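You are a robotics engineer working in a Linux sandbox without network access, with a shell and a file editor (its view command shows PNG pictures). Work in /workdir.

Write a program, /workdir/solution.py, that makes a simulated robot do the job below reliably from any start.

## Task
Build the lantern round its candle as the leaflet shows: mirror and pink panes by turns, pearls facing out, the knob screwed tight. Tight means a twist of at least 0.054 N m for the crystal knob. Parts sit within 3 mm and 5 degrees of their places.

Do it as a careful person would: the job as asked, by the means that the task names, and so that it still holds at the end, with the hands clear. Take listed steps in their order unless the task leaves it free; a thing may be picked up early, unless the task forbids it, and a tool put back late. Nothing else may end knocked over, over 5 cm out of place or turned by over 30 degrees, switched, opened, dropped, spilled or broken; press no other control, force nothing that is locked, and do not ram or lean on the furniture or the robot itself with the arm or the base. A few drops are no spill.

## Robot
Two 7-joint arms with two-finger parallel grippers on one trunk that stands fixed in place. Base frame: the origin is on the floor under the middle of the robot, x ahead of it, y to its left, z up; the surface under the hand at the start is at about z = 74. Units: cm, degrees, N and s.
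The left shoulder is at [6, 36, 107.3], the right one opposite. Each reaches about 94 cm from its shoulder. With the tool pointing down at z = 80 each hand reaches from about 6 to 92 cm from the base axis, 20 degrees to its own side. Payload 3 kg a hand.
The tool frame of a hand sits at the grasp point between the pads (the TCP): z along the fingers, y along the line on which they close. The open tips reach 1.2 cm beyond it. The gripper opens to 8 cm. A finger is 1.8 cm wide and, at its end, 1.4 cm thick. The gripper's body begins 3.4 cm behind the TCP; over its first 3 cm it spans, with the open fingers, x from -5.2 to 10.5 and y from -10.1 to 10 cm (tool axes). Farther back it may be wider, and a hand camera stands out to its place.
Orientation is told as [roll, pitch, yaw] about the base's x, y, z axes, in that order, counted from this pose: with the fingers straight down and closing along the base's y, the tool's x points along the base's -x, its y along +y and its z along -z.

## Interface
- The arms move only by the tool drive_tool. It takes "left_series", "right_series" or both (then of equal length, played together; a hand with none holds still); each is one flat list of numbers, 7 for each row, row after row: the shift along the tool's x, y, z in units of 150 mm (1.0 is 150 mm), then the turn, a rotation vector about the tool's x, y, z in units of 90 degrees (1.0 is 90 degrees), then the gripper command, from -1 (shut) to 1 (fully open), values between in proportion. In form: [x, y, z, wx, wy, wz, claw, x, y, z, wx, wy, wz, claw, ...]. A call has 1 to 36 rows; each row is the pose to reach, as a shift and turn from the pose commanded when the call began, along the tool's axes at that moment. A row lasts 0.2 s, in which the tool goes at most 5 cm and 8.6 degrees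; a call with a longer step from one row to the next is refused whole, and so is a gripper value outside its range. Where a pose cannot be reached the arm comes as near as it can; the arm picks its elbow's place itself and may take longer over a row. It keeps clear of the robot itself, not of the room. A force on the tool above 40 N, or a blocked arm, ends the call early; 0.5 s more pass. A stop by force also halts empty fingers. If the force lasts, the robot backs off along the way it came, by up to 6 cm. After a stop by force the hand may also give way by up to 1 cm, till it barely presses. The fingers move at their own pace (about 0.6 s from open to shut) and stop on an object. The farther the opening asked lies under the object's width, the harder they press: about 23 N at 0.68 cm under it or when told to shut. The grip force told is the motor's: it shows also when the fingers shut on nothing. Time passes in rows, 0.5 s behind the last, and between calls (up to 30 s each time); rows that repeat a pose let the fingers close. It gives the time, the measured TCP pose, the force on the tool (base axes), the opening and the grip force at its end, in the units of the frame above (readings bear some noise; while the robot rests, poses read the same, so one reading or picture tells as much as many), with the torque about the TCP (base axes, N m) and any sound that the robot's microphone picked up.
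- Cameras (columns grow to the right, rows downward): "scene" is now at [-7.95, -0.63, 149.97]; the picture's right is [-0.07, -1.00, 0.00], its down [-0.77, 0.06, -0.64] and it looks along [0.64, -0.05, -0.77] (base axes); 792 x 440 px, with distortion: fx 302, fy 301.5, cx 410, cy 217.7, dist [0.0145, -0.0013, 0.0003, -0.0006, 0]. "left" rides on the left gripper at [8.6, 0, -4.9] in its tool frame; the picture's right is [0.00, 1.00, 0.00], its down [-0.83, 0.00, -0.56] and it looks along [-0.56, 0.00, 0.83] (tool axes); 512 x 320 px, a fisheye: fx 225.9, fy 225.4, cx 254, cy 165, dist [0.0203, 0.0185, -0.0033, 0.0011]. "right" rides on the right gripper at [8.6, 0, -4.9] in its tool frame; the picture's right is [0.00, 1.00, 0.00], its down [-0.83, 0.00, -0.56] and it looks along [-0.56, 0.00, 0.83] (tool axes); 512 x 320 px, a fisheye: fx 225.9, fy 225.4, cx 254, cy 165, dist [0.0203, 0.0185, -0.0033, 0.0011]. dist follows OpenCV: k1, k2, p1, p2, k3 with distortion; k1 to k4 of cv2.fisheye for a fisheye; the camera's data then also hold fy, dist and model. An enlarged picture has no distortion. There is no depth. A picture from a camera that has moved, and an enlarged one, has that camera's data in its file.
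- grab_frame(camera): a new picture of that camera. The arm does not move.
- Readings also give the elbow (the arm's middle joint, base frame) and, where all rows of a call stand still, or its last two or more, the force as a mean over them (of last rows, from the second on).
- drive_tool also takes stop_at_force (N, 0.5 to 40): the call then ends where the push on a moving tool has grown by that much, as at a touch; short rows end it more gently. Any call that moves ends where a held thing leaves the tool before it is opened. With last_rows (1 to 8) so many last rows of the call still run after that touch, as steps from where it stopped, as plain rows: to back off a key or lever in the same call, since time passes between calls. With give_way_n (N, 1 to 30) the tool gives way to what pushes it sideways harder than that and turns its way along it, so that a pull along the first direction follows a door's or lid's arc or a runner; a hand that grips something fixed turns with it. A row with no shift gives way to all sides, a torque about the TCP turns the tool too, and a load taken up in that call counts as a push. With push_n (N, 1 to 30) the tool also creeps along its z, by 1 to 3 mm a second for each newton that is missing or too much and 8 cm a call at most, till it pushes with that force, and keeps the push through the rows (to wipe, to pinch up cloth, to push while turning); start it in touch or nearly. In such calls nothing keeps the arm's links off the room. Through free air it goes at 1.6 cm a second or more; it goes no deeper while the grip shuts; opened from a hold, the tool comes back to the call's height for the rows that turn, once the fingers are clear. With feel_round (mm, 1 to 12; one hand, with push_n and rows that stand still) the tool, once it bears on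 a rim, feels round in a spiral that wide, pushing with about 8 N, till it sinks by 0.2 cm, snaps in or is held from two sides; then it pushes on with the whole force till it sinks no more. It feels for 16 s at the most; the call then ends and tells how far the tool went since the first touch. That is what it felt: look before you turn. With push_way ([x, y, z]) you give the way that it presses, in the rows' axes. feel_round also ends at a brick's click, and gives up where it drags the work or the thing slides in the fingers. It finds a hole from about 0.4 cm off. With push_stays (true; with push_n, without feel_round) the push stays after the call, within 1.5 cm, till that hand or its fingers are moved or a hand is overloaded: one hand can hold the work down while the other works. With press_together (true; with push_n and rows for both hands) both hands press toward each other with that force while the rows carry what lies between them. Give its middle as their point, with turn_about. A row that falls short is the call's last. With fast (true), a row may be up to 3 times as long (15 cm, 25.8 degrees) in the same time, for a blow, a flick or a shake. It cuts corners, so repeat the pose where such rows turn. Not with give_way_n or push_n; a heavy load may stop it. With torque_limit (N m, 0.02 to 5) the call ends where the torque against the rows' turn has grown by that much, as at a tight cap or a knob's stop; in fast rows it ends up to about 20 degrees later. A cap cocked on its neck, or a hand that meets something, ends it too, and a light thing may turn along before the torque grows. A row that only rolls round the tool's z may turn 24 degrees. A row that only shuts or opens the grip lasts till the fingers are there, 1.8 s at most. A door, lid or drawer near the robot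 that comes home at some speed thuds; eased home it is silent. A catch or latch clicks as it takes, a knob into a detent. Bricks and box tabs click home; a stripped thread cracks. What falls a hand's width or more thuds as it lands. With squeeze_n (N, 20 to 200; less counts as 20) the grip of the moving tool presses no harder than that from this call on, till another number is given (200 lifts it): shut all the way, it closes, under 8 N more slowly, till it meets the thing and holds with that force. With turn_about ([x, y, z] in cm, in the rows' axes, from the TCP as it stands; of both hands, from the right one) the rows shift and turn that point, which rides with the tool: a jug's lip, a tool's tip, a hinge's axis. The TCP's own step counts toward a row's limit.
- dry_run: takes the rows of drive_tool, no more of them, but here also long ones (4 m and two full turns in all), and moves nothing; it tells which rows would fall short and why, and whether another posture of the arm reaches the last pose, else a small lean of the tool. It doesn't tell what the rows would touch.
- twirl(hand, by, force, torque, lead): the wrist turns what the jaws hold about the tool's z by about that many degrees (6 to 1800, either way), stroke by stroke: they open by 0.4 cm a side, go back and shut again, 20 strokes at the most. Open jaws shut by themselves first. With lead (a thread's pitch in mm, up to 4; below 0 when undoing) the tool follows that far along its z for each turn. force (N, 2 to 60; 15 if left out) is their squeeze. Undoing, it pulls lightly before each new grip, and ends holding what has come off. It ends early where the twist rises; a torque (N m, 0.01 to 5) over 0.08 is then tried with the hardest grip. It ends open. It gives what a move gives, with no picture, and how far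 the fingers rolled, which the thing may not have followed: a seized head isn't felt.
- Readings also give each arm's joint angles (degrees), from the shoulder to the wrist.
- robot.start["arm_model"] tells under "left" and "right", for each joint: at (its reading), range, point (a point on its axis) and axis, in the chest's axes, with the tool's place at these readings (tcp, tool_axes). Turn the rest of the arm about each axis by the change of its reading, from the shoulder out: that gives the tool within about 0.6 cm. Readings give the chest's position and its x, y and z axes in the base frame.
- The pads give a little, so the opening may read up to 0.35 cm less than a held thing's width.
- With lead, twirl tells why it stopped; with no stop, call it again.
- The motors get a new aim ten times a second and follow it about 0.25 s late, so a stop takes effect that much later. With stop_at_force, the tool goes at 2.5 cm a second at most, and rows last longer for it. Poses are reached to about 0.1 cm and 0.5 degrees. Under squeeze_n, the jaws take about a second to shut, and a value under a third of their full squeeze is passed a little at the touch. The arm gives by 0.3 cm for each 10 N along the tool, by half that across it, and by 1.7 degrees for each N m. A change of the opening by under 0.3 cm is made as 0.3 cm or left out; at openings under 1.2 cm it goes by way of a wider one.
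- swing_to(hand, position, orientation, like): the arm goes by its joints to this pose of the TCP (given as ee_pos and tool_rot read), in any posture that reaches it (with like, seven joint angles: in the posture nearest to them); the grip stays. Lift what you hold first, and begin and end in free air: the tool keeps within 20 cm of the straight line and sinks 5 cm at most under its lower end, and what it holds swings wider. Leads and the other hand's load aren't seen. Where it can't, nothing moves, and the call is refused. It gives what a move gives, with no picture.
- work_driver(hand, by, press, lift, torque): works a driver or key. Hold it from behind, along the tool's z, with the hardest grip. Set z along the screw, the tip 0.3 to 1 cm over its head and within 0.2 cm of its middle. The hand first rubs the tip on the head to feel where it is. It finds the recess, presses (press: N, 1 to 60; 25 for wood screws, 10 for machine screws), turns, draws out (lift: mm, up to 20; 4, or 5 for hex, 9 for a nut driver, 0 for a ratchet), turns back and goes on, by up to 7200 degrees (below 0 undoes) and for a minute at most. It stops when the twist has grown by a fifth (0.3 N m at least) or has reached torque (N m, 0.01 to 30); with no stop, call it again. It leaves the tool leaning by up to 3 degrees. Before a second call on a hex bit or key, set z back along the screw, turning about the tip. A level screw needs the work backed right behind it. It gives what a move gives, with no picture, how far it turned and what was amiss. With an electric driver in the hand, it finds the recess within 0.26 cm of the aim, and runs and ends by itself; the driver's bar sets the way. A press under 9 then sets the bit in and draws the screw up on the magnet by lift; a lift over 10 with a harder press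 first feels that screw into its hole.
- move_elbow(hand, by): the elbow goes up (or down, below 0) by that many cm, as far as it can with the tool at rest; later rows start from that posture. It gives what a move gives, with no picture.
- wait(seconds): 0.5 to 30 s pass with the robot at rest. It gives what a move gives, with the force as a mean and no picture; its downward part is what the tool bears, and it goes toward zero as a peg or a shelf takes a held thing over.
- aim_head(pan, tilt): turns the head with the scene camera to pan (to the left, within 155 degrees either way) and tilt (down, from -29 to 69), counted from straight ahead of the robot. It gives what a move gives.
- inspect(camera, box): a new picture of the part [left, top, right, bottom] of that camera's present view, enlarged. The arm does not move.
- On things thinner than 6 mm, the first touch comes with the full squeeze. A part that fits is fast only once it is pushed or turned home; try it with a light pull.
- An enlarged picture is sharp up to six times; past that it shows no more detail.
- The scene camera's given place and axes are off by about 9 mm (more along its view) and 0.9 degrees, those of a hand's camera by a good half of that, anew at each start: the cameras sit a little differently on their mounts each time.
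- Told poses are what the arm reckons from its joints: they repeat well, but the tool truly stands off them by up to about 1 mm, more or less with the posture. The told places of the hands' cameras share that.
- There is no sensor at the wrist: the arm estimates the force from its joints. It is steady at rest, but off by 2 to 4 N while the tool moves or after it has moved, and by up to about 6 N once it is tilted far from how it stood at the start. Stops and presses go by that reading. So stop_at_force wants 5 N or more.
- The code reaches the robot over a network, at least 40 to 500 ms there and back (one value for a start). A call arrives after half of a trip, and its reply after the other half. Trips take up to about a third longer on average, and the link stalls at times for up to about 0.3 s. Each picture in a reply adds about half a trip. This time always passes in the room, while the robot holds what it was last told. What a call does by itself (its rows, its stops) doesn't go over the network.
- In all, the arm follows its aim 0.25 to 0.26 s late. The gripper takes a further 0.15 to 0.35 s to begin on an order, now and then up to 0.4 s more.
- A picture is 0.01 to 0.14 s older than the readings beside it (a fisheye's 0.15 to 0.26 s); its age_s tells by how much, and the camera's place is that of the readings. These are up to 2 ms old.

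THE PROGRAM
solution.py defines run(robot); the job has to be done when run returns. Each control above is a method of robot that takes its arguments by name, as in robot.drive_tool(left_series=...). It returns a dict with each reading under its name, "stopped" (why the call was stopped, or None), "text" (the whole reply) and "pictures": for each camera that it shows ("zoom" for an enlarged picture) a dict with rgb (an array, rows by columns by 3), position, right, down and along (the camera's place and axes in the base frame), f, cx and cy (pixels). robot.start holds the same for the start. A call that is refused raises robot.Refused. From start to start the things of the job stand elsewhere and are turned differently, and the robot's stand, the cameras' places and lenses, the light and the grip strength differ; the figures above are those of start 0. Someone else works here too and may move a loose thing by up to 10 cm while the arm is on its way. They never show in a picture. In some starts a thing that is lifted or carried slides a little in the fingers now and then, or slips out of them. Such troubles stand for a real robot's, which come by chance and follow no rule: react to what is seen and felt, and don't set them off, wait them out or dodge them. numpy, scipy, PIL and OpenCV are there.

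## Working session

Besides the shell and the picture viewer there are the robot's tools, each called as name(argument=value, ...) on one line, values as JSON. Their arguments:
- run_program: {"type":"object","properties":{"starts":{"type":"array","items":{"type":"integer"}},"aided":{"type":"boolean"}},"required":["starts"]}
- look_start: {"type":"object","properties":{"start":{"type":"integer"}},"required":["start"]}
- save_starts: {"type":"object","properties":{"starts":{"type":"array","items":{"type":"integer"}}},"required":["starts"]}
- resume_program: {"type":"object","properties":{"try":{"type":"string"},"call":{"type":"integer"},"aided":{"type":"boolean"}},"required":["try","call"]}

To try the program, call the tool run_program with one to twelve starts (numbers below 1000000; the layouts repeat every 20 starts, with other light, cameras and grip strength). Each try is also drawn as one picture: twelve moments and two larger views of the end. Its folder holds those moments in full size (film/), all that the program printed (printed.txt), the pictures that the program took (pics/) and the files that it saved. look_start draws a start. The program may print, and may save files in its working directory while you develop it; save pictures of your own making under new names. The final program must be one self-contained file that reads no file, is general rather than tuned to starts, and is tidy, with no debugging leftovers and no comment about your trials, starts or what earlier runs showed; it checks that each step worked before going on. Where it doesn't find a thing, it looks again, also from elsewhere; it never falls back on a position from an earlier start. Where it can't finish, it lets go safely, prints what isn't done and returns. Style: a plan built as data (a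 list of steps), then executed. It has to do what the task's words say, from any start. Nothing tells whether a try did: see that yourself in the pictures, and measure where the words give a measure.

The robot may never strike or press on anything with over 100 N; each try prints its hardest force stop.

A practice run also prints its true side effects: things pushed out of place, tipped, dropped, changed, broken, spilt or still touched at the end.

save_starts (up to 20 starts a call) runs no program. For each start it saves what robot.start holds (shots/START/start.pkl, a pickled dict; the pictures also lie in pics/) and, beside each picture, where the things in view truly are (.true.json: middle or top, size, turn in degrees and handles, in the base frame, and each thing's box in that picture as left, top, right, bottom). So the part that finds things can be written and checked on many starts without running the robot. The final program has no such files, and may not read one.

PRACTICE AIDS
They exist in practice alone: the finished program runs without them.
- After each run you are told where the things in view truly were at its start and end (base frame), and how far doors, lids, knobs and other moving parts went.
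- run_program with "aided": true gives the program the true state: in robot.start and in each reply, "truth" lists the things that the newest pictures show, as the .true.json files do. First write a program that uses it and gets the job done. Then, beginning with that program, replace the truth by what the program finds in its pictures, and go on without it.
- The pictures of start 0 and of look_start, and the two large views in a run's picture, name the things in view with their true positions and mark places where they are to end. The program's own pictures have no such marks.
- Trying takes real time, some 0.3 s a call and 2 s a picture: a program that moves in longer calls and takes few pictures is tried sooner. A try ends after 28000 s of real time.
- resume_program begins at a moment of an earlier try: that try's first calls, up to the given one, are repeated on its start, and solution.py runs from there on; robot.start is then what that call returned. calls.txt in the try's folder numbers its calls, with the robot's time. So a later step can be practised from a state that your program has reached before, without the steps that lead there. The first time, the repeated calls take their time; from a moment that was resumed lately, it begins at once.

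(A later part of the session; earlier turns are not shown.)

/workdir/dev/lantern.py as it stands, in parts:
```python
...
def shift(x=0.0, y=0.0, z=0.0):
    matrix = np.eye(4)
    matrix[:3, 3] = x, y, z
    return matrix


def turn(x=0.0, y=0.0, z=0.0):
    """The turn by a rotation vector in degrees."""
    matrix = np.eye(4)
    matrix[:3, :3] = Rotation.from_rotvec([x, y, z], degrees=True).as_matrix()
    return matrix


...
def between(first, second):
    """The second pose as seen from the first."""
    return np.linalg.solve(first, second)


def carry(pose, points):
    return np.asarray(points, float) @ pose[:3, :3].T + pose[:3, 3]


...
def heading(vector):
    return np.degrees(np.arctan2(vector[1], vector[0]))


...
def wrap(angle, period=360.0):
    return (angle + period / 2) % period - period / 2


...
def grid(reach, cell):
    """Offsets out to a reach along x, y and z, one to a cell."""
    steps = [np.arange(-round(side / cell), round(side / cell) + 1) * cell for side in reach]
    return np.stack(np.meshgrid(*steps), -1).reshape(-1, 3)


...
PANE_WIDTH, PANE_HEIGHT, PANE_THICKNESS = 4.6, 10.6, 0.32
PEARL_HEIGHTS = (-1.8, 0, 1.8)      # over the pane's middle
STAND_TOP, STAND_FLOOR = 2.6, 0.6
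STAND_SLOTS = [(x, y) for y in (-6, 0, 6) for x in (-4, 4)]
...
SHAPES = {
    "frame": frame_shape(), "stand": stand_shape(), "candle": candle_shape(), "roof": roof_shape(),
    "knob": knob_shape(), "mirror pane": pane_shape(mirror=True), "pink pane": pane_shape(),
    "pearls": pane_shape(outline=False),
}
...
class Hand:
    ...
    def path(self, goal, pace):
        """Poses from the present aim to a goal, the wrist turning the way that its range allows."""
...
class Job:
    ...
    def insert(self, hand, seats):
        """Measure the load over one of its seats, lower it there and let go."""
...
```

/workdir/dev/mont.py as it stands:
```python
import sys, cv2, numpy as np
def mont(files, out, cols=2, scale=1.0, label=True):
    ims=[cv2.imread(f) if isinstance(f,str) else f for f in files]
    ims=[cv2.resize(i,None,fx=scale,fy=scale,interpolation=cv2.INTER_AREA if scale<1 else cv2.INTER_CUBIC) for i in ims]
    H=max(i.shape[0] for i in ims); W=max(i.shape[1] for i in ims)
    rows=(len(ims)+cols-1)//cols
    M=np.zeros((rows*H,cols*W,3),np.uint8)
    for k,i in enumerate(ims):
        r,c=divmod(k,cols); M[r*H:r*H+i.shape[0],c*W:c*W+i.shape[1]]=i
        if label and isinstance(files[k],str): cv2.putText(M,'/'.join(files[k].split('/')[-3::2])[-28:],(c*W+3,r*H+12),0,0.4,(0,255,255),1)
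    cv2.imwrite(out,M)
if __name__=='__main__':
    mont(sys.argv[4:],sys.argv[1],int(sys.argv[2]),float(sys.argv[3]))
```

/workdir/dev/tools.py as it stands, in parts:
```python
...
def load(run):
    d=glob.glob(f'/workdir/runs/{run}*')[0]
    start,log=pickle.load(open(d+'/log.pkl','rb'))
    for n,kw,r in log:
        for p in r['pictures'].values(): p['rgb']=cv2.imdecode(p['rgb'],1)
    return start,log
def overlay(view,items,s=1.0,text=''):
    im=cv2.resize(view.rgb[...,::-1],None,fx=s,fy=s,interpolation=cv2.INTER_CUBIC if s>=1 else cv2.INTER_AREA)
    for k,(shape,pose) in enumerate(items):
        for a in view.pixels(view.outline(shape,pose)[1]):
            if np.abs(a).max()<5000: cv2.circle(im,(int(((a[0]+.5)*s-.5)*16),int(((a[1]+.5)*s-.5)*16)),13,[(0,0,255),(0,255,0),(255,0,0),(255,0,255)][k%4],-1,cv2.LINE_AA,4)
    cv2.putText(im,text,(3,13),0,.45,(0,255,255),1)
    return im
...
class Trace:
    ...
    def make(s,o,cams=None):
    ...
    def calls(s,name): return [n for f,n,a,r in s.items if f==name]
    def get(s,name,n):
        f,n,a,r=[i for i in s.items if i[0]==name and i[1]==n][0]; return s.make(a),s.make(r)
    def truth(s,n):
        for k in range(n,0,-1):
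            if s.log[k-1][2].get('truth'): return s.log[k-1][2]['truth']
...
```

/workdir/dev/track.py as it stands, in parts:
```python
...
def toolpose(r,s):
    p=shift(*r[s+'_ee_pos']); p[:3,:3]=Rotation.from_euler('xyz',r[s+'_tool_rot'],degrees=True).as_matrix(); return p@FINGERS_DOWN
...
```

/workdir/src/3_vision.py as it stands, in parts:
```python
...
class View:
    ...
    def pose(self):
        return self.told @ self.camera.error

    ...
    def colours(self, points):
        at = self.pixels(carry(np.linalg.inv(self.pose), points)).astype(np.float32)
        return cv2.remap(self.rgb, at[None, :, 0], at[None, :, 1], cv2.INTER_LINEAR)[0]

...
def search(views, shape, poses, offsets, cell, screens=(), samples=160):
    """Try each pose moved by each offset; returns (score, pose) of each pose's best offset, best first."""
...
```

```bash
cd /workdir && cat dev/track.py; python3 dev/track.py 012 | cut -c1-150 | grep -v "^012\|tilt [5-9] ->"; python3 dev/track.py 013 | cut -c1-150| grep -v "^013\|tilt [5-9] ->"
```

```text
import sys; sys.path.insert(0,'/workdir/dev')
from tools import *
def toolpose(r,s):
    p=shift(*r[s+'_ee_pos']); p[:3,:3]=Rotation.from_euler('xyz',r[s+'_tool_rot'],degrees=True).as_matrix(); return p@FINGERS_DOWN
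def track(run):
    st,log=load(run); prev=st['truth']; last=st; held={}
    for i,(n,kw,r) in enumerate(log):
        if 'left_ee_pos' in r: last=r
        tr=r.get('truth')
        if not tr: continue
        tools={s:toolpose(last,s) for s in ('left','right')}
        now={}
        for s,t in tools.items():
            if last[s+'_finger_force']>8 and last[s+'_opening']>0.1:
                c=[o for o in tr if any(k in o['name'] for k in ('candle','mirror','pink','lantern roof','knob'))]
                exp={'pillar candle':2.1,'mirror pane':4.3,'pink pane':4.3,'lantern roof':2.5,'crystal knob':.6}
                o=min(c,key=lambda o:np.linalg.norm(carry(np.linalg.inv(t),o['centre'])-[0,0,exp[o['name']]]))
                now[s]=(o['name'],carry(np.linalg.inv(t),o['centre']),o['tilt'],o)
                if s in held and held[s][0]==o['name'] and (np.linalg.norm(now[s][1]-held[s][1])>0.22 or (abs(o['tilt']-held[s][2])>2 and 'knob' not in o['name'])):
                    print(f'  [{i+1}] t{last["time_s"]} in hand {o["name"]}: {held[s][1]} tilt {held[s][2]} -> {now[s][1]} tilt {o["tilt"]} z {t[2,3]:.1f}', (r.get('stopped') or '')[:40])
            elif s in held and kw.get(s+'_series',[0]*7)[6]<-.99: print(f'  [{i+1}] t{last["time_s"]} LOST {held[s][0]} z {tools[s][2,3]:.1f}', r.get('stopped'))
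        for o in tr:
            if any(o is v[3] for v in now.values()): continue
            c=[p for p in prev if p['name']==o['name']]
            if not c or ('pane' in o['name'] and 'stand' not in o['name'] and len(c)<3): continue
            p=min(c,key=lambda p:np.linalg.norm(np.array(p['centre'])-o['centre']))
            d=np.array(o['centre'])-p['centre']
            if np.linalg.norm(d)>0.35:
                dist={s:round(float(np.linalg.norm(place_of(t)-p['centre'])),1) for s,t in tools.items()}
                print(f'  [{i+1}] t{last["time_s"]} moved {o["name"]} {d} yaw {p["yaw"]}->{o["yaw"]} tilt {p["tilt"]}->{o["tilt"]} hands {dist}')
        held=now; prev=tr
if __name__=='__main__':
    import os
    for d in sorted(glob.glob(f'/workdir/runs/{sys.argv[1]}*')):
        print(os.path.basename(d)); track(os.path.basename(d))
  [110] t217.9 moved lantern frame [0.  0.5 0.6] yaw -22.0->-25.0 tilt 0->6 hands {'left': 62.4, 'right': 19.1}
  [110] t217.9 moved pillar candle [0.  0.6 0.6] yaw -86.0->-88.0 tilt 0->6 hands {'left': 62.3, 'right': 19.1}
  [110] t217.9 moved mirror pane [-0.2  0.8  1.1] yaw -22.0->-25.0 tilt 0->7 hands {'left': 65.5, 'right': 14.0}
  [110] t217.9 moved pink pane [-0.1  0.5  0.8] yaw 38.0->35.0 tilt 0->6 hands {'left': 66.1, 'right': 17.3}
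  [110] t217.9 moved mirror pane [0.2 0.8 0.3] yaw -142.0->-144.0 tilt 0->6 hands {'left': 57.7, 'right': 21.8}
  [110] t217.9 moved pink pane [0.1 0.9 0.8] yaw -82.0->-84.0 tilt 0->6 hands {'left': 61.3, 'right': 17.0}
  [110] t217.9 moved mirror pane [0.  0.5 0.3] yaw 99.0->96.0 tilt 0->6 hands {'left': 62.8, 'right': 22.0}
  [110] t217.9 moved pink pane [0.2 0.6 0. ] yaw 158.0->156.0 tilt 0->6 hands {'left': 58.4, 'right': 24.0}
  [110] t217.9 moved lantern roof [0.3 1.4 0.6] yaw 38.0->35.0 tilt 0->6 hands {'left': 59.4, 'right': 20.1}
  [111] t218.9 moved lantern frame [-0.3 -0.5 -0.6] yaw -25.0->-25.0 tilt 6->0 hands {'left': 61.8, 'right': 21.4}
  [111] t218.9 moved pillar candle [-0.4 -0.6 -0.6] yaw -88.0->-88.0 tilt 6->0 hands {'left': 61.5, 'right': 21.3}
  [111] t218.9 moved mirror pane [-0.3 -0.7 -1.1] yaw -25.0->-24.0 tilt 7->0 hands {'left': 64.4, 'right': 16.1}
  [111] t218.9 moved pink pane [-0.4 -0.7 -0.8] yaw 35.0->35.0 tilt 6->1 hands {'left': 65.3, 'right': 18.9}
  [111] t218.9 moved mirror pane [-0.3 -0.5 -0.3] yaw -144.0->-145.0 tilt 6->0 hands {'left': 57.0, 'right': 23.7}
  [111] t218.9 moved pink pane [-0.3 -0.7 -0.8] yaw -84.0->-85.0 tilt 6->1 hands {'left': 60.2, 'right': 19.2}
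  [111] t218.9 moved mirror pane [-0.3 -0.6 -0.3] yaw 96.0->96.0 tilt 6->0 hands {'left': 62.3, 'right': 23.6}
  [111] t218.9 moved pink pane [-0.3 -0.7  0. ] yaw 156.0->155.0 tilt 6->1 hands {'left': 58.0, 'right': 25.8}
  [111] t218.9 moved lantern roof [0.1 0.1 0.4] yaw 35.0->34.0 tilt 6->16 hands {'left': 58.1, 'right': 20.3}
  [121] t237.3 moved crystal knob [-15.5 -28.9 -17. ] yaw 122.0->138.0 tilt 0->101 hands {'left': 56.4, 'right': 0.6}
  [122] t238.4 moved crystal knob [-0.5 -1.1 -0.3] yaw 138.0->-176.0 tilt 101->80 hands {'left': 86.6, 'right': 40.4}
  [103] t224.2 moved roof stand [-0.3 -0.3  0. ] yaw -91.0->-90.0 tilt 0->0 hands {'left': 79.9, 'right': 10.5}
  [111] t244.0 moved lantern frame [-0.2  0.4  0.3] yaw 3.0->1.0 tilt 0->3 hands {'left': 57.7, 'right': 19.8}
  [111] t244.0 moved pillar candle [-0.3  0.5  0.3] yaw -90.0->-93.0 tilt 0->3 hands {'left': 57.5, 'right': 19.8}
  [111] t244.0 moved mirror pane [-0.4  0.6  0.5] yaw 3.0->1.0 tilt 0->3 hands {'left': 61.3, 'right': 15.0}
  [111] t244.0 moved pink pane [-0.3  0.3  0.4] yaw 63.0->60.0 tilt 0->3 hands {'left': 60.5, 'right': 19.1}
  [111] t244.0 moved mirror pane [-0.1  0.7  0.2] yaw -117.0->-119.0 tilt 0->3 hands {'left': 53.7, 'right': 21.5}
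  [111] t244.0 moved pink pane [-0.3  0.7  0.4] yaw -57.0->-59.0 tilt 0->3 hands {'left': 58.0, 'right': 16.5}
  [111] t244.0 moved mirror pane [-0.2  0.3  0.1] yaw 124.0->121.0 tilt 0->3 hands {'left': 56.4, 'right': 23.6}
  [111] t244.0 moved pink pane [0.  0.5 0. ] yaw -177.0->-179.0 tilt 0->3 hands {'left': 52.9, 'right': 24.6}
  [111] t244.0 moved lantern roof [0.  0.9 0.4] yaw -117.0->-119.0 tilt 0->4 hands {'left': 54.4, 'right': 20.8}
  [112] t245.2 moved lantern frame [-0.1 -0.2 -0.3] yaw 1.0->1.0 tilt 3->0 hands {'left': 57.2, 'right': 21.9}
  [112] t245.2 moved pillar candle [-0.1 -0.4 -0.3] yaw -93.0->-94.0 tilt 3->0 hands {'left': 56.8, 'right': 21.8}
  [112] t245.2 moved mirror pane [-0.1 -0.4 -0.5] yaw 1.0->1.0 tilt 3->0 hands {'left': 60.5, 'right': 17.0}
  [112] t245.2 moved pink pane [ 0.  -0.2 -0.4] yaw 60.0->61.0 tilt 3->0 hands {'left': 60.0, 'right': 20.5}
  [112] t245.2 moved mirror pane [-0.1 -0.4 -0.2] yaw -119.0->-120.0 tilt 3->0 hands {'left': 53.0, 'right': 23.4}
  [112] t245.2 moved pink pane [-0.1 -0.4 -0.4] yaw -59.0->-59.0 tilt 3->0 hands {'left': 57.2, 'right': 18.7}
  [112] t245.2 moved pink pane [ 0.  -0.4  0. ] yaw -179.0->-179.0 tilt 3->0 hands {'left': 52.4, 'right': 26.2}
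  [112] t245.2 moved lantern roof [-0.2 -0.6 -0.4] yaw -119.0->-120.0 tilt 4->0 hands {'left': 53.5, 'right': 20.5}
  [37] t65.5 moved lantern roof [ 0.   0.  -1.4] yaw 40.0->40.0 tilt 0->0 hands {'left': 58.4, 'right': 2.5}
  [60] t117.0 moved crystal knob [ 0.   0.  -1.1] yaw 134.0->134.0 tilt 0->0 hands {'left': 56.9, 'right': 0.6}
  [102] t202.1 moved roof stand [-0.3 -0.4  0. ] yaw -92.0->-92.0 tilt 0->0 hands {'left': 76.1, 'right': 10.8}
  [109] t218.6 moved lantern frame [-0.2  0.4  0. ] yaw -115.0->-118.0 tilt 0->0 hands {'left': 53.0, 'right': 20.0}
  [109] t218.6 moved pillar candle [-0.2  0.4  0. ] yaw -7.0->-10.0 tilt 0->0 hands {'left': 52.7, 'right': 20.0}
  [109] t218.6 moved mirror pane [-0.1  0.5  0. ] yaw -115.0->-118.0 tilt 0->0 hands {'left': 49.2, 'right': 22.1}
  [109] t218.6 moved pink pane [-0.3  0.5  0. ] yaw -54.0->-57.0 tilt 0->0 hands {'left': 53.4, 'right': 17.2}
  [109] t218.6 moved mirror pane [-0.4  0.4  0. ] yaw 5.0->2.0 tilt 0->0 hands {'left': 56.5, 'right': 15.1}
  [109] t218.6 moved pink pane [-0.4  0.1  0. ] yaw 65.0->62.0 tilt 0->0 hands {'left': 55.6, 'right': 19.0}
  [109] t218.6 moved lantern roof [-0.2  0.3 -0.1] yaw -55.0->-58.0 tilt 1->0 hands {'left': 49.3, 'right': 21.2}
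  [113] t225.5 moved crystal knob [ 4.  -3.4  0. ] yaw 101.0->101.0 tilt 0->0 hands {'left': 74.0, 'right': 4.7}
  [37] t69.1 moved mirror pane [ 0.9 -8.6  0. ] yaw -144.0->-24.0 tilt 0->0 hands {'left': 15.6, 'right': 56.3}
  [46] t87.1 in hand mirror pane: [0.07 0.09 4.33] tilt 0 -> [0.2  0.32 4.3 ] tilt 0 z 98.0 
  [83] t156.8 in hand pink pane: [-0.07 -0.07  4.38] tilt 0 -> [-0.12 -0.35  4.38] tilt 1 z 98.0 
  [86] t161.1 moved pink pane [-0.8  0.3 -1.2] yaw 157.0->156.0 tilt 1->12 hands {'left': 4.4, 'right': 54.1}
  [96] t184.1 moved pink pane [-0.1  0.6 -0.1] yaw 156.0->159.0 tilt 12->18 hands {'left': 43.5, 'right': 11.3}
  [97] t185.5 moved pink pane [0.2 0.5 0. ] yaw 159.0->159.0 tilt 18->19 hands {'left': 43.0, 'right': 8.2}
  [97] t185.5 moved mirror pane [0.1 0.2 0.4] yaw -23.0->-23.0 tilt 1->3 hands {'left': 54.8, 'right': 13.9}
  [97] t185.5 moved pink pane [0.1 0.2 0.3] yaw 36.0->36.0 tilt 1->3 hands {'left': 55.0, 'right': 13.9}
  [97] t185.5 moved pink pane [0.1 0.2 0.3] yaw -83.0->-83.0 tilt 1->3 hands {'left': 51.1, 'right': 13.9}
  [99] t189.4 moved lantern frame [-0.1 -0.3 -0.3] yaw 97.0->97.0 tilt 4->0 hands {'left': 51.5, 'right': 11.8}
  [99] t189.4 moved pillar candle [-0.1 -0.2 -0.4] yaw 18.0->17.0 tilt 4->0 hands {'left': 51.2, 'right': 11.2}
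  [99] t189.4 moved mirror pane [-0.1 -0.4 -0.2] yaw 97.0->97.0 tilt 3->1 hands {'left': 51.1, 'right': 11.6}
  [99] t189.4 moved pink pane [-0.4 -0.9 -0.1] yaw 160.0->158.0 tilt 19->19 hands {'left': 42.3, 'right': 7.4}
  [99] t189.4 moved mirror pane [-0.2 -0.4 -0.6] yaw -23.0->-23.0 tilt 4->0 hands {'left': 54.2, 'right': 10.8}
  [99] t189.4 moved pink pane [-0.2 -0.4 -0.5] yaw 37.0->37.0 tilt 4->0 hands {'left': 54.5, 'right': 11.1}
  [99] t189.4 moved mirror pane [-0.2 -0.4 -0.2] yaw -143.0->-143.0 tilt 3->1 hands {'left': 47.0, 'right': 11.7}
  [99] t189.4 moved pink pane [-0.2 -0.5 -0.5] yaw -83.0->-84.0 tilt 4->0 hands {'left': 50.6, 'right': 11.1}
  [99] t189.4 moved lantern roof [-0.3 -0.9 -0.6] yaw 157.0->157.0 tilt 1->2 hands {'left': 47.8, 'right': 2.7}
  [105] t207.7 moved roof stand [-0.3 -0.5  0. ] yaw -90.0->-89.0 tilt 0->0 hands {'left': 78.9, 'right': 15.5}
  [121] t240.2 moved pink pane [-0.2  2.3 -2.9] yaw 158.0->-147.0 tilt 19->78 hands {'left': 43.1, 'right': 8.8}
  [122] t241.6 moved pink pane [  1.8   1.6 -10.4] yaw -147.0->-78.0 tilt 78->90 hands {'left': 42.4, 'right': 12.4}
  [122] t241.6 moved crystal knob [-0.5 -1.1 -0.2] yaw 143.0->143.0 tilt 1->10 hands {'left': 47.1, 'right': 0.5}
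  [33] t62.9 LOST mirror pane z 87.2 stopped in row 2 (left hand): the held thing left the tool; the commanded pose is now the measured one
  [71] t141.1 LOST pink pane z 87.2 None
  [71] t141.1 moved pink pane [0.  0.1 2.2] yaw -91.0->-91.0 tilt 0->0 hands {'left': 7.3, 'right': 81.1}
  [112] t225.4 moved lantern roof [0.1 0.3 0.2] yaw 164.0->164.0 tilt 0->1 hands {'left': 49.1, 'right': 21.2}
  [116] t233.4 moved crystal knob [-8.5  3.9  0. ] yaw 100.0->99.0 tilt 0->0 hands {'left': 68.5, 'right': 4.5}
  [44] t82.9 LOST mirror pane z 87.3 stopped in row 2 (left hand): the held thing left the tool; the commanded pose is now the measured one
  [64] t120.0 in hand pink pane: [-0.04  0.15  4.33] tilt 0 -> [-0.1   0.17  6.34] tilt 0 z 87.2 
  [107] t209.1 moved lantern frame [-0.1  0.6  0.5] yaw 118.0->116.0 tilt 0->5 hands {'left': 52.2, 'right': 19.5}
  [107] t209.1 moved pillar candle [-0.1  0.6  0.5] yaw -88.0->-90.0 tilt 0->5 hands {'left': 51.8, 'right': 19.5}
  [107] t209.1 moved pink pane [0.  0.7 0. ] yaw 177.0->175.0 tilt 0->5 hands {'left': 47.3, 'right': 24.1}
  [107] t209.1 moved mirror pane [-0.3  0.8  0.9] yaw -2.0->-4.0 tilt 0->5 hands {'left': 55.7, 'right': 14.9}
  [107] t209.1 moved pink pane [-0.2  0.6  0.7] yaw 58.0->56.0 tilt 0->5 hands {'left': 54.5, 'right': 19.4}
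  [107] t209.1 moved mirror pane [0.  0.8 0.2] yaw -122.0->-124.0 tilt 0->5 hands {'left': 48.5, 'right': 20.7}
  [107] t209.1 moved pink pane [-0.2  0.8  0.7] yaw -62.0->-64.0 tilt 0->5 hands {'left': 52.8, 'right': 15.8}
  [107] t209.1 moved lantern roof [0.  1.3 0.5] yaw -62.0->-64.0 tilt 0->5 hands {'left': 48.4, 'right': 20.6}
  [108] t210.1 moved lantern frame [-0.1 -0.4 -0.5] yaw 116.0->115.0 tilt 5->0 hands {'left': 51.4, 'right': 21.7}
  [108] t210.1 moved pillar candle [ 0.  -0.5 -0.5] yaw -90.0->-90.0 tilt 5->0 hands {'left': 51.0, 'right': 21.6}
  [108] t210.1 moved pink pane [ 0.  -0.6  0. ] yaw 175.0->175.0 tilt 5->0 hands {'left': 46.7, 'right': 25.9}
  [108] t210.1 moved mirror pane [-0.1 -0.5 -0.9] yaw -4.0->-5.0 tilt 5->0 hands {'left': 54.5, 'right': 16.9}
  [108] t210.1 moved pink pane [-0.1 -0.6 -0.7] yaw 56.0->55.0 tilt 5->0 hands {'left': 53.7, 'right': 21.0}
  [108] t210.1 moved mirror pane [ 0.  -0.5 -0.2] yaw -124.0->-125.0 tilt 5->0 hands {'left': 47.7, 'right': 22.8}
  [108] t210.1 moved pink pane [-0.1 -0.5 -0.7] yaw -64.0->-65.0 tilt 5->0 hands {'left': 51.7, 'right': 18.0}
  [108] t210.1 moved lantern roof [-0.1  0.1  0.5] yaw -64.0->-64.0 tilt 5->14 hands {'left': 47.1, 'right': 20.6}
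  [118] t229.0 moved crystal knob [  2.1 -26.9 -17.1] yaw 112.0->58.0 tilt 2->69 hands {'left': 44.8, 'right': 0.6}
  [38] t57.5 moved lantern roof [ 0.   0.  -1.4] yaw -12.0->-12.0 tilt 0->0 hands {'left': 58.8, 'right': 2.5}
  [61] t103.3 moved crystal knob [-0.1  0.  -1.1] yaw 124.0->124.0 tilt 0->0 hands {'left': 57.4, 'right': 0.5}
  [5] t8.2 moved pillar candle [ 4.5 -2.3  0. ] yaw -54.0->-57.0 tilt 0->0 hands {'left': 80.3, 'right': 7.2}
  [6] t9.5 moved pillar candle [ 3.5 -1.8  0. ] yaw -57.0->-58.0 tilt 0->0 hands {'left': 82.5, 'right': 19.4}
  [43] t66.1 moved lantern roof [ 0.   0.  -1.1] yaw 66.0->66.0 tilt 2->0 hands {'left': 64.8, 'right': 2.8}
  [53] t87.0 moved crystal knob [ 0.  0. -1.] yaw -59.0->-59.0 tilt 0->0 hands {'left': 63.4, 'right': 0.6}
  [37] t54.5 moved lantern roof [ 0.   0.  -1.4] yaw -123.0->-123.0 tilt 2->0 hands {'left': 65.2, 'right': 2.7}
  [48] t77.2 moved crystal knob [-0.2  1.4 -2.3] yaw 99.0->100.0 tilt 6->80 hands {'left': 85.2, 'right': 0.5}
  [303] t499.3 LOST pink pane z 86.5 None
  [303] t499.3 moved pink pane [0.  0.  1.6] yaw -83.0->-83.0 tilt 0->0 hands {'left': 6.6, 'right': 46.9}
  [312] t516.9 in hand pink pane: [ 0.02 -0.12  4.98] tilt 0 -> [-0.02 -0.15  5.22] tilt 0 z 85.7 stopped in row 26 (left hand): the force
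  [309] t454.6 moved mirror pane [ 0.1  0.1 -2. ] yaw -94.0->-96.0 tilt 4->2 hands {'left': 7.2, 'right': 56.7}
```

```bash
cd /workdir && sed -n '/into side 3/,$p' runs/015_start46/out.txt | head -12 | cut -c1-210; grep read_slot runs/015_start46/out.txt | head -6; sed -n '/Done.*into side 3/,$p' runs/015_start55/out.txt | head -22 | cut -c1-210;  grep read_slot runs/015_start55/out.txt | head -6
```

```text
Done: slide a mirror pane into side 3
   [214] home_in 0.3s: stand 0.96/215 err -0.07 0.08 -0.00 yaw -0.2 tilt 0.0/0
   [216] feel left x1 short 0.07 (enough 0.30) at [63.2  30.33 83.64] t 317.0
   [227] fit_pair 1.5s: frame 0.87/912 err -0.01 0.03 0.05 yaw 0.0 tilt 0.0/0 | pink pane 0.60/501 err -0.04 0.06 -1.81 yaw 0.8 tilt 1.5/0
   [229] feel left x1 short 0.36 (enough 2.35) at [71.1   4.25 84.29] t 339.3
   [238] fit_pair 1.3s: frame 0.86/888 err -0.00 0.05 0.04 yaw 0.1 tilt 0.0/0 | pink pane 0.68/456 err 0.02 -0.37 0.39 yaw 0.0 tilt 0.4/0
  slide a pink pane into side 0: the pink pane does not show in its place
   [246] fit_pair 1.5s: frame 0.85/914 err 0.03 0.04 0.07 yaw 0.1 tilt 0.0/0 | pink pane 0.67/459 err 0.11 -0.33 0.35 yaw 0.0 tilt 0.6/0
   [251] home_in 0.3s: stand 0.96/217 err -0.06 0.03 -0.00 yaw -0.2 tilt 0.0/0
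   [253] feel left x1 short 0.08 (enough 0.30) at [51.18 30.57 83.68] t 367.2
   [264] fit_pair 1.5s: frame 0.82/944 err -0.02 0.05 0.06 yaw 0.1 tilt 0.0/0 | pink pane 0.85/432 err -0.09 0.09 0.08 yaw 0.5 tilt 0.2/0
   [267] feel left x2 short 11.00 (enough 0.60) at [71.15  4.18 94.87] t 386.2
   [118] read_slot 0.0s: (-4, -6) pink pane 0.00/0 err -0.01 0.04 -0.00 yaw -0.1 tilt 0.0/0
   [118] read_slot 0.0s: (4, -6) mirror pane 0.00/0 err -0.06 0.03 -0.00 yaw -0.1 tilt 0.0/0
   [118] read_slot 0.0s: (-4, 0) empty
   [118] read_slot 0.0s: (4, 0) mirror pane 0.00/0 err -0.06 0.05 -0.00 yaw -0.1 tilt 0.0/0
   [118] read_slot 0.0s: (-4, 6) pink pane 0.00/0 err -0.01 0.06 -0.00 yaw -0.1 tilt 0.0/0
   [118] read_slot 0.0s: (4, 6) mirror pane 0.00/0 err -0.06 0.06 -0.00 yaw -0.1 tilt 0.0/0
Done: slide a mirror pane into side 3
   [208] home_in 0.3s: stand 0.99/214 err -0.12 -0.05 -0.06 yaw 0.3 tilt 0.0/0
   [210] feel left x1 short 0.02 (enough 0.30) at [42.35 21.72 83.52] t 314.7
   [221] fit_pair 1.2s: frame 0.79/937 err -0.15 -0.10 0.01 yaw -0.3 tilt 0.0/0 | pink pane 0.52/492 err 0.40 0.12 -1.06 yaw 179.5 tilt 2.6/0
   [228] fit_pair 1.6s: frame 0.79/945 err -0.16 -0.08 0.01 yaw -0.3 tilt 0.0/0 | pink pane 0.52/490 err 0.29 0.01 -0.88 yaw 179.5 tilt 1.5/3
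   [231] feel left x2 short 6.57 (enough 1.41) at [54.47 -5.81 90.37] t 340.5
  slide a pink pane into side 0: the pink pane stuck 5.4 cm over its place
   [241] fit_pair 1.5s: frame 0.81/910 err -0.19 -0.08 0.02 yaw -0.3 tilt 0.0/0 | pink pane 0.57/408 err 0.00 -0.47 0.23 yaw -179.7 tilt 0.4/0
   [248] fit_pair 1.3s: frame 0.80/930 err -0.20 -0.09 0.02 yaw -0.2 tilt 0.0/0 | pink pane 0.51/412 err 0.01 -0.48 0.26 yaw 179.8 tilt 1.1/0
   [251] feel left x2 short 0.70 (enough 0.60) at [54.87 -5.17 84.15] t 366.0
   [261] fit_pair 1.5s: frame 0.83/879 err -0.22 -0.06 0.02 yaw -0.3 tilt 0.0/0 | pink pane 0.62/421 err 0.02 -0.60 0.52 yaw 179.8 tilt 0.7/0
  slide a pink pane into side 0: the pink pane does not show in its place
   [270] fit_pair 1.3s: frame 0.84/936 err -0.22 -0.06 0.03 yaw -0.3 tilt 0.0/0 | pink pane 0.55/308 err 0.17 -0.29 -0.42 yaw 179.8 tilt 2.1/0
   [275] home_in 0.3s: stand 1.00/218 err -0.16 -0.03 -0.06 yaw 0.2 tilt 0.0/0
   [277] feel left x1 short 0.07 (enough 0.30) at [53.25 16.75 83.58] t 395.5
   [288] fit_pair 1.6s: frame 0.81/937 err -0.14 -0.07 0.00 yaw -0.3 tilt 0.0/0 | pink pane 0.89/462 err -0.16 -0.10 0.02 yaw -0.5 tilt 0.4/0
   [291] feel left x2 short 11.05 (enough 0.60) at [54.95 -5.29 94.72] t 416.1
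  slide a pink pane into side 0: the pink pane stuck 10.7 cm over its place
   [301] fit_pair 1.4s: frame 0.82/892 err -0.17 -0.07 -0.01 yaw -0.3 tilt 0.0/0 | pink pane 0.82/468 err -0.11 -0.11 0.05 yaw 0.1 tilt 0.2/0
   [304] feel left x2 short 11.04 (enough 0.60) at [54.87 -5.26 94.72] t 430.3
  slide a pink pane into side 0: the pink pane stuck 10.6 cm over its place
   [314] fit_pair 1.5s: frame 0.81/877 err -0.14 -0.05 0.01 yaw -0.3 tilt 0.0/0 | pink pane 0.82/467 err -0.11 -0.08 0.03 yaw -0.3 tilt 0.1/0
   [116] read_slot 0.0s: (-4, -6) pink pane 0.00/0 err -0.20 -0.05 -0.06 yaw 0.2 tilt 0.0/0
   [116] read_slot 0.0s: (4, -6) mirror pane 0.00/0 err -0.15 -0.09 -0.06 yaw 0.2 tilt 0.0/0
   [116] read_slot 0.0s: (-4, 0) empty
   [116] read_slot 0.0s: (4, 0) mirror pane 0.00/0 err -0.10 -0.07 -0.06 yaw 0.2 tilt 0.0/0
   [116] read_slot 0.0s: (-4, 6) pink pane 0.00/0 err 0.15 -0.18 -0.06 yaw -179.8 tilt 0.0/0
   [116] read_slot 0.0s: (4, 6) mirror pane 0.00/0 err -0.14 -0.06 -0.06 yaw 0.2 tilt 0.0/0
```

```bash
cd /workdir && cat > /tmp/a.py <<'E'
import sys; sys.path.insert(0,'/workdir/dev')
from track import *
for run,a,b,name in (('015_start50',146,152,'mirror'),('015_start52',153,158,'mirror'),('015_start59',214,220,'pink'),('013_start33',301,305,'pink'),('012_start*',0,0,'')):
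    if not a: continue
    try: st,log=load(run)
    except Exception as e: print(run,e); continue
    print(run)
    for i in range(a,b+1):
        n,kw,r=log[i-1]
        if 'left_ee_pos' not in r: continue
        t=toolpose(r,'left'); c=[o for o in r['truth'] if name in o['name']]; o=min(c,key=lambda o:np.linalg.norm(np.array(o['centre'])-t[:3,3]))
        print(i,n,len(kw.get('left_series',[]))//7,'t',r['time_s'],r['left_ee_pos'],'open',r['left_opening'],'f',r['left_finger_force'],carry(np.linalg.inv(t),o['centre']),o['tilt'],(r['stopped'] or '')[:60],[l for l in r['text'].split('\n') if 'sound' in l or 'heard' in l or 'thud' in l])
E
python3 /tmp/a.py; for k in 3 4 5 6 7 8 9 40; do python3 dev/track.py 013_start*$k 2>/dev/null | grep -B3 LOST; done
```

```text
015_start50
146 drive_tool 2 t 221.7 [56.12, 25.17, 87.27] open 2.45 f 0.0 [ 0.02 -0.12  7.37] 0  []
147 drive_tool 8 t 223.9 [56.06, 25.2, 83.7] open 2.45 f 0.1 [-0.01 -0.06  3.8 ] 0  []
148 drive_tool 3 t 225.6 [56.08, 25.2, 83.7] open 0.25 f 31.1 [-0.01 -0.19  3.8 ] 0  []
149 drive_tool 2 t 226.6 [56.05, 25.24, 86.67] open 0.25 f 31.1 [-0.05 -0.14  3.87] 0  []
150 drive_tool 3 t 227.8 [56.12, 25.17, 98.11] open 0.2 f 30.9 [ 0.02 -0.11  6.31] 1  []
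151 drive_tool 12 t 229.4 [55.29, 10.13, 98.01] open 0.0 f 23.8 [-9.94 -3.15 17.48] 0 stopped in row 6 (left hand): the held thing left the tool;  ['heard: thud']
152 drive_tool 3 t 231.0 [55.31, 10.09, 97.98] open 1.4 f 0.0 [-9.91 -3.08 17.46] 0  []
015_start52
153 drive_tool 7 t 239.2 [48.31, 13.54, 83.55] open 2.44 f 0.1 [-0.03 -0.2   3.65] 0  []
154 drive_tool 3 t 240.9 [48.32, 13.54, 83.56] open 0.25 f 41.9 [-0.03 -0.21  3.66] 0  []
155 drive_tool 2 t 241.9 [48.27, 13.54, 86.54] open 0.25 f 42.3 [-0.03 -0.16  3.64] 0  []
156 drive_tool 3 t 243.2 [48.23, 13.58, 98.02] open 0.25 f 42.4 [ 0.03 -0.22  3.62] 0  []
157 drive_tool 12 t 245.5 [52.36, -10.82, 97.83] open 0.0 f 28.7 [-7.04  0.44 17.33] 0 stopped in row 8 (left hand): the held thing left the tool;  ['heard: thud']
158 drive_tool 3 t 247.2 [52.35, -10.82, 97.86] open 1.4 f 0.0 [-7.05  0.45 17.36] 0  []
015_start59
214 drive_tool 8 t 331.5 [66.99, 25.9, 83.72] open 2.46 f 0.0 [-0.09 -0.12  3.82] 0  []
215 drive_tool 3 t 333.2 [66.99, 25.94, 83.72] open 0.26 f 25.9 [-0.1  -0.23  3.82] 0  []
216 drive_tool 2 t 334.3 [66.97, 25.95, 86.62] open 0.23 f 25.6 [-0.12 -0.21  5.42] 0  []
217 drive_tool 3 t 335.5 [66.99, 25.92, 98.13] open 0.23 f 26.2 [-0.09 -0.2   5.43] 0  []
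218 drive_tool 20 t 340.2 [69.64, 6.5, 97.86] open 0.23 f 25.6 [-0.17 -0.16  5.76] 0  []
219 wait 0 t 341.4 [69.64, 6.5, 97.86] open 0.23 f 25.9 [-0.16 -0.16  5.76] 0  []
013_start33
301 drive_tool 8 t 496.3 [67.71, 22.14, 83.54] open 2.54 f 0.0 [-0.03 -0.1   3.64] 0  []
302 drive_tool 3 t 498.1 [67.74, 22.15, 83.55] open 0.27 f 26.9 [-0.04 -0.14  3.65] 0  []
303 drive_tool 2 t 499.3 [67.71, 22.15, 86.52] open 0.3 f 0.5 [-0.05 -0.1   5.02] 0  []
304 drive_tool 4 t 500.9 [67.71, 22.22, 99.97] open 0.24 f 27.4 [-0.02 -0.09  4.97] 0  []
305 drive_tool 12 t 504.1 [69.1, 9.4, 100.06] open 0.24 f 27.1 [ 0.03 -0.22  4.96] 0  []
013_start33
  [303] t499.3 LOST pink pane z 86.5 None
```

```bash
cd /workdir
cat > /tmp/a.py <<'E'
import sys; sys.path.insert(0,'/workdir/dev')
from tools import *
ims=[]
for run,n in (('015_start55',116),('015_start46',118)):
    T=Trace(run)
    it=[i for i in T.items if i[0]=='read_slot' and i[1]==n]
    views,stand,slot=T.make(it[4][2])
    for v in views: ims.append(overlay(v,[],1.0,f'{v.n}'))
cv2.imwrite('/tmp/m.png',cv2.resize(np.vstack([np.hstack(ims[:3]),np.hstack(ims[3:])]),None,fx=.95,fy=.95,interpolation=cv2.INTER_AREA))
E
python3 /tmp/a.py
```

```text
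(no output)
```

View /tmp/m.png

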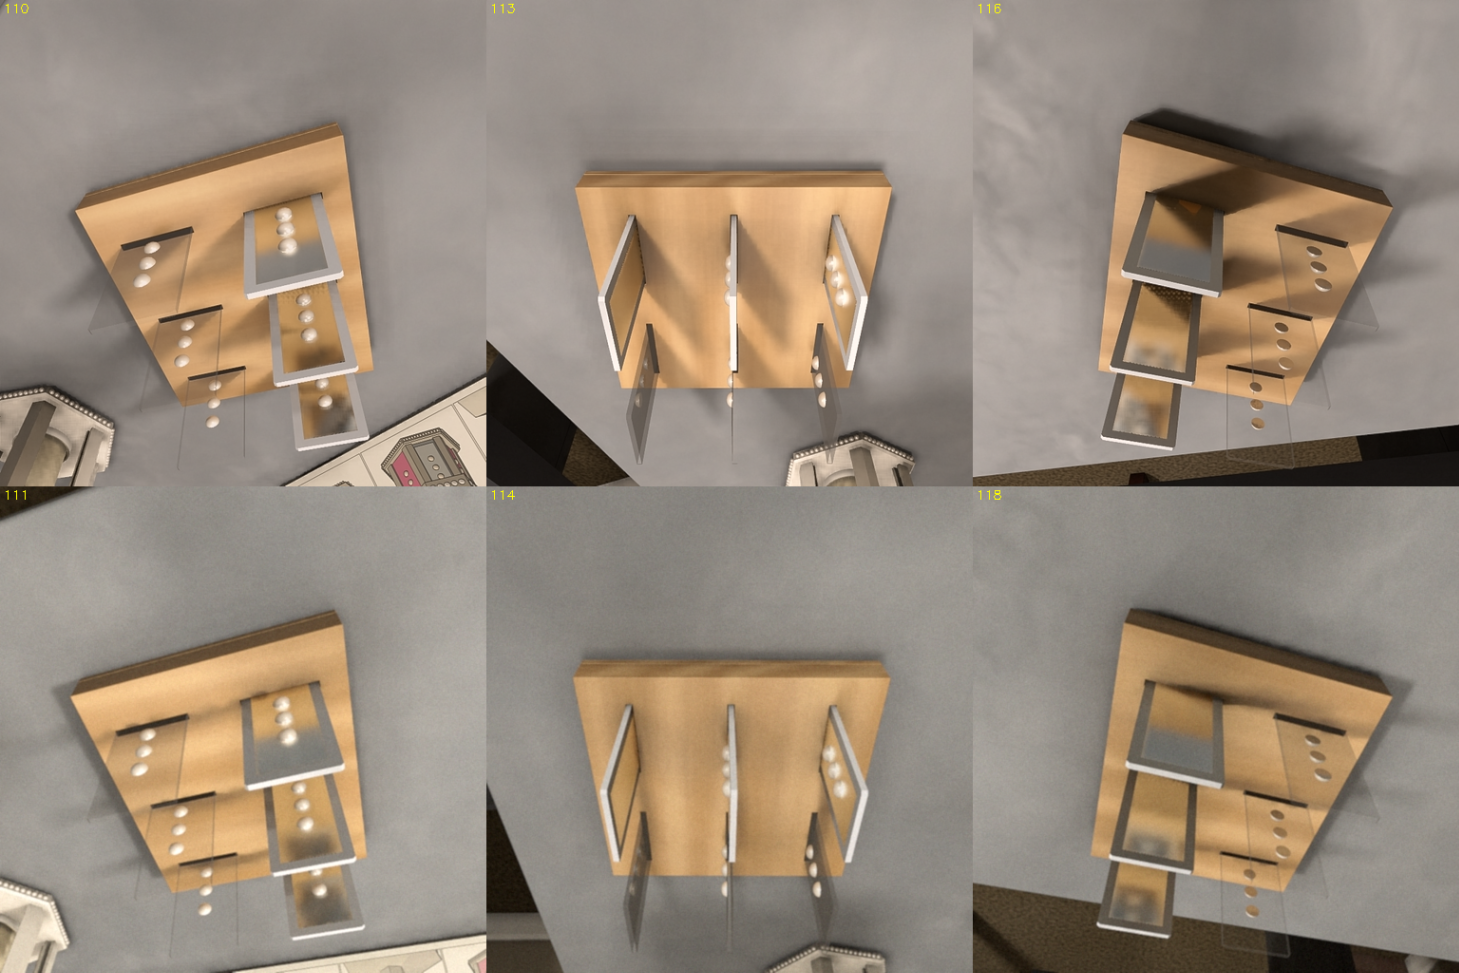

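```bash
cd /workdir && cat > /tmp/a.py <<'E'
import sys; sys.path.insert(0,'/workdir/dev')
from tools import *
import os
rows=[]
for d in sorted(glob.glob('/workdir/runs/015_start*')):
    T=Trace(os.path.basename(d))
    for n in sorted(set(T.calls('read_slot'))):
        it=[i for i in T.items if i[0]=='read_slot' and i[1]==n]
        views,stand,_=T.make(it[0][2]); tr=T.truth(n)
        wood = carry(stand.pose, np.linspace(-8, 8, 17)[:, None] * Y + STAND_TOP * Z)
        def whiteness(view, points): return view.colours(points).min(1) / np.median(view.colours(wood).mean(1))
        for slot in STAND_SLOTS:
            at=carry(stand.pose,(*slot,5.9)); o=[o for o in tr if o['name'] in('mirror pane','pink pane') and np.linalg.norm(o['centre']-at)<1.5]
            kind=o[0]['name'][:4] if o else 'none'
            ty=(0 if abs(wrap(o[0]['yaw']-heading(stand.pose[:,0])))<90 else 180) if o else 0
            P=[stand.pose@shift(*slot,5.9)@turn(z=ty+y) for y in (0,180)]
            def blob(pose):
                v=min(views,key=lambda v:between(pose,v.pose)[1,3])
                mid,l,r=(whiteness(v,carry(pose,[(x,-0.35,z) for z in PEARL_HEIGHTS])) for x in (0,-.9,.9))
                return np.median(mid-np.maximum(l,r))
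            def edge(pose):
                v=min(views,key=lambda v:between(pose,v.pose)[1,3])
                return search([v],SHAPES['pearls'],[pose],grid((.1,.1,0),.1),.1)[0][0]
            rim = carry(P[0], np.linspace(-2, 2, 15)[:, None] * X + PANE_HEIGHT / 2 * Z)
            rows.append((kind,os.path.basename(d)[-2:],n,slot,[blob(p) for p in P]+[edge(p) for p in P]+[search(views,SHAPES['pearls'],[p],grid((.1,.1,0),.1),.1)[0][0] for p in P]+[np.median([whiteness(view, rim) for view in views]),np.median(whiteness(views[1],rim))]))
pickle.dump(rows,open('/tmp/rows.pkl','wb'))
for kind in('pink','none','mirr'):
    A=np.array([r[4] for r in rows if r[0]==kind]); print(kind,len(A),' blob+ blob- edge+ edge- all+ all- rim rim1'); print('  min',A.min(0)); print('  med',np.median(A,0)); print('  max',A.max(0)); print('  margins',(A[:,0]-A[:,1]).min(),(A[:,2]-A[:,3]).min(),(A[:,4]-A[:,5]).min())
E
python3 /tmp/a.py
```

```text
pink 82  blob+ blob- edge+ edge- all+ all- rim rim1
  min [ 0.11 -0.35  0.36  0.06  0.28  0.08  0.36  0.48]
  med [ 0.28 -0.02  0.46  0.11  0.41  0.19  0.73  0.61]
  max [0.6  0.01 0.57 0.3  0.49 0.25 0.98 0.98]
  margins 0.117434753642499 0.18773531913757324 0.1643088087439537
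none 110  blob+ blob- edge+ edge- all+ all- rim rim1
  min [-0.05 -0.04 -0.   -0.01  0.01  0.01  0.1   0.28]
  med [-0.01 -0.01  0.02  0.02  0.03  0.03  0.7   0.66]
  max [0.01 0.01 0.04 0.03 0.1  0.1  0.86 0.87]
  margins -0.04014062789119843 -0.024124542251229286 -0.028636635484872386
mirr 36  blob+ blob- edge+ edge- all+ all- rim rim1
  min [ 0.   -0.1   0.17  0.    0.1   0.07  1.34  1.22]
  med [ 0.32 -0.01  0.31  0.04  0.18  0.17  1.48  1.47]
  max [0.57 0.06 0.45 0.1  0.32 0.28 1.61 1.58]
  margins 0.02941176470588236 0.15847492963075638 -0.04378524667608019
```

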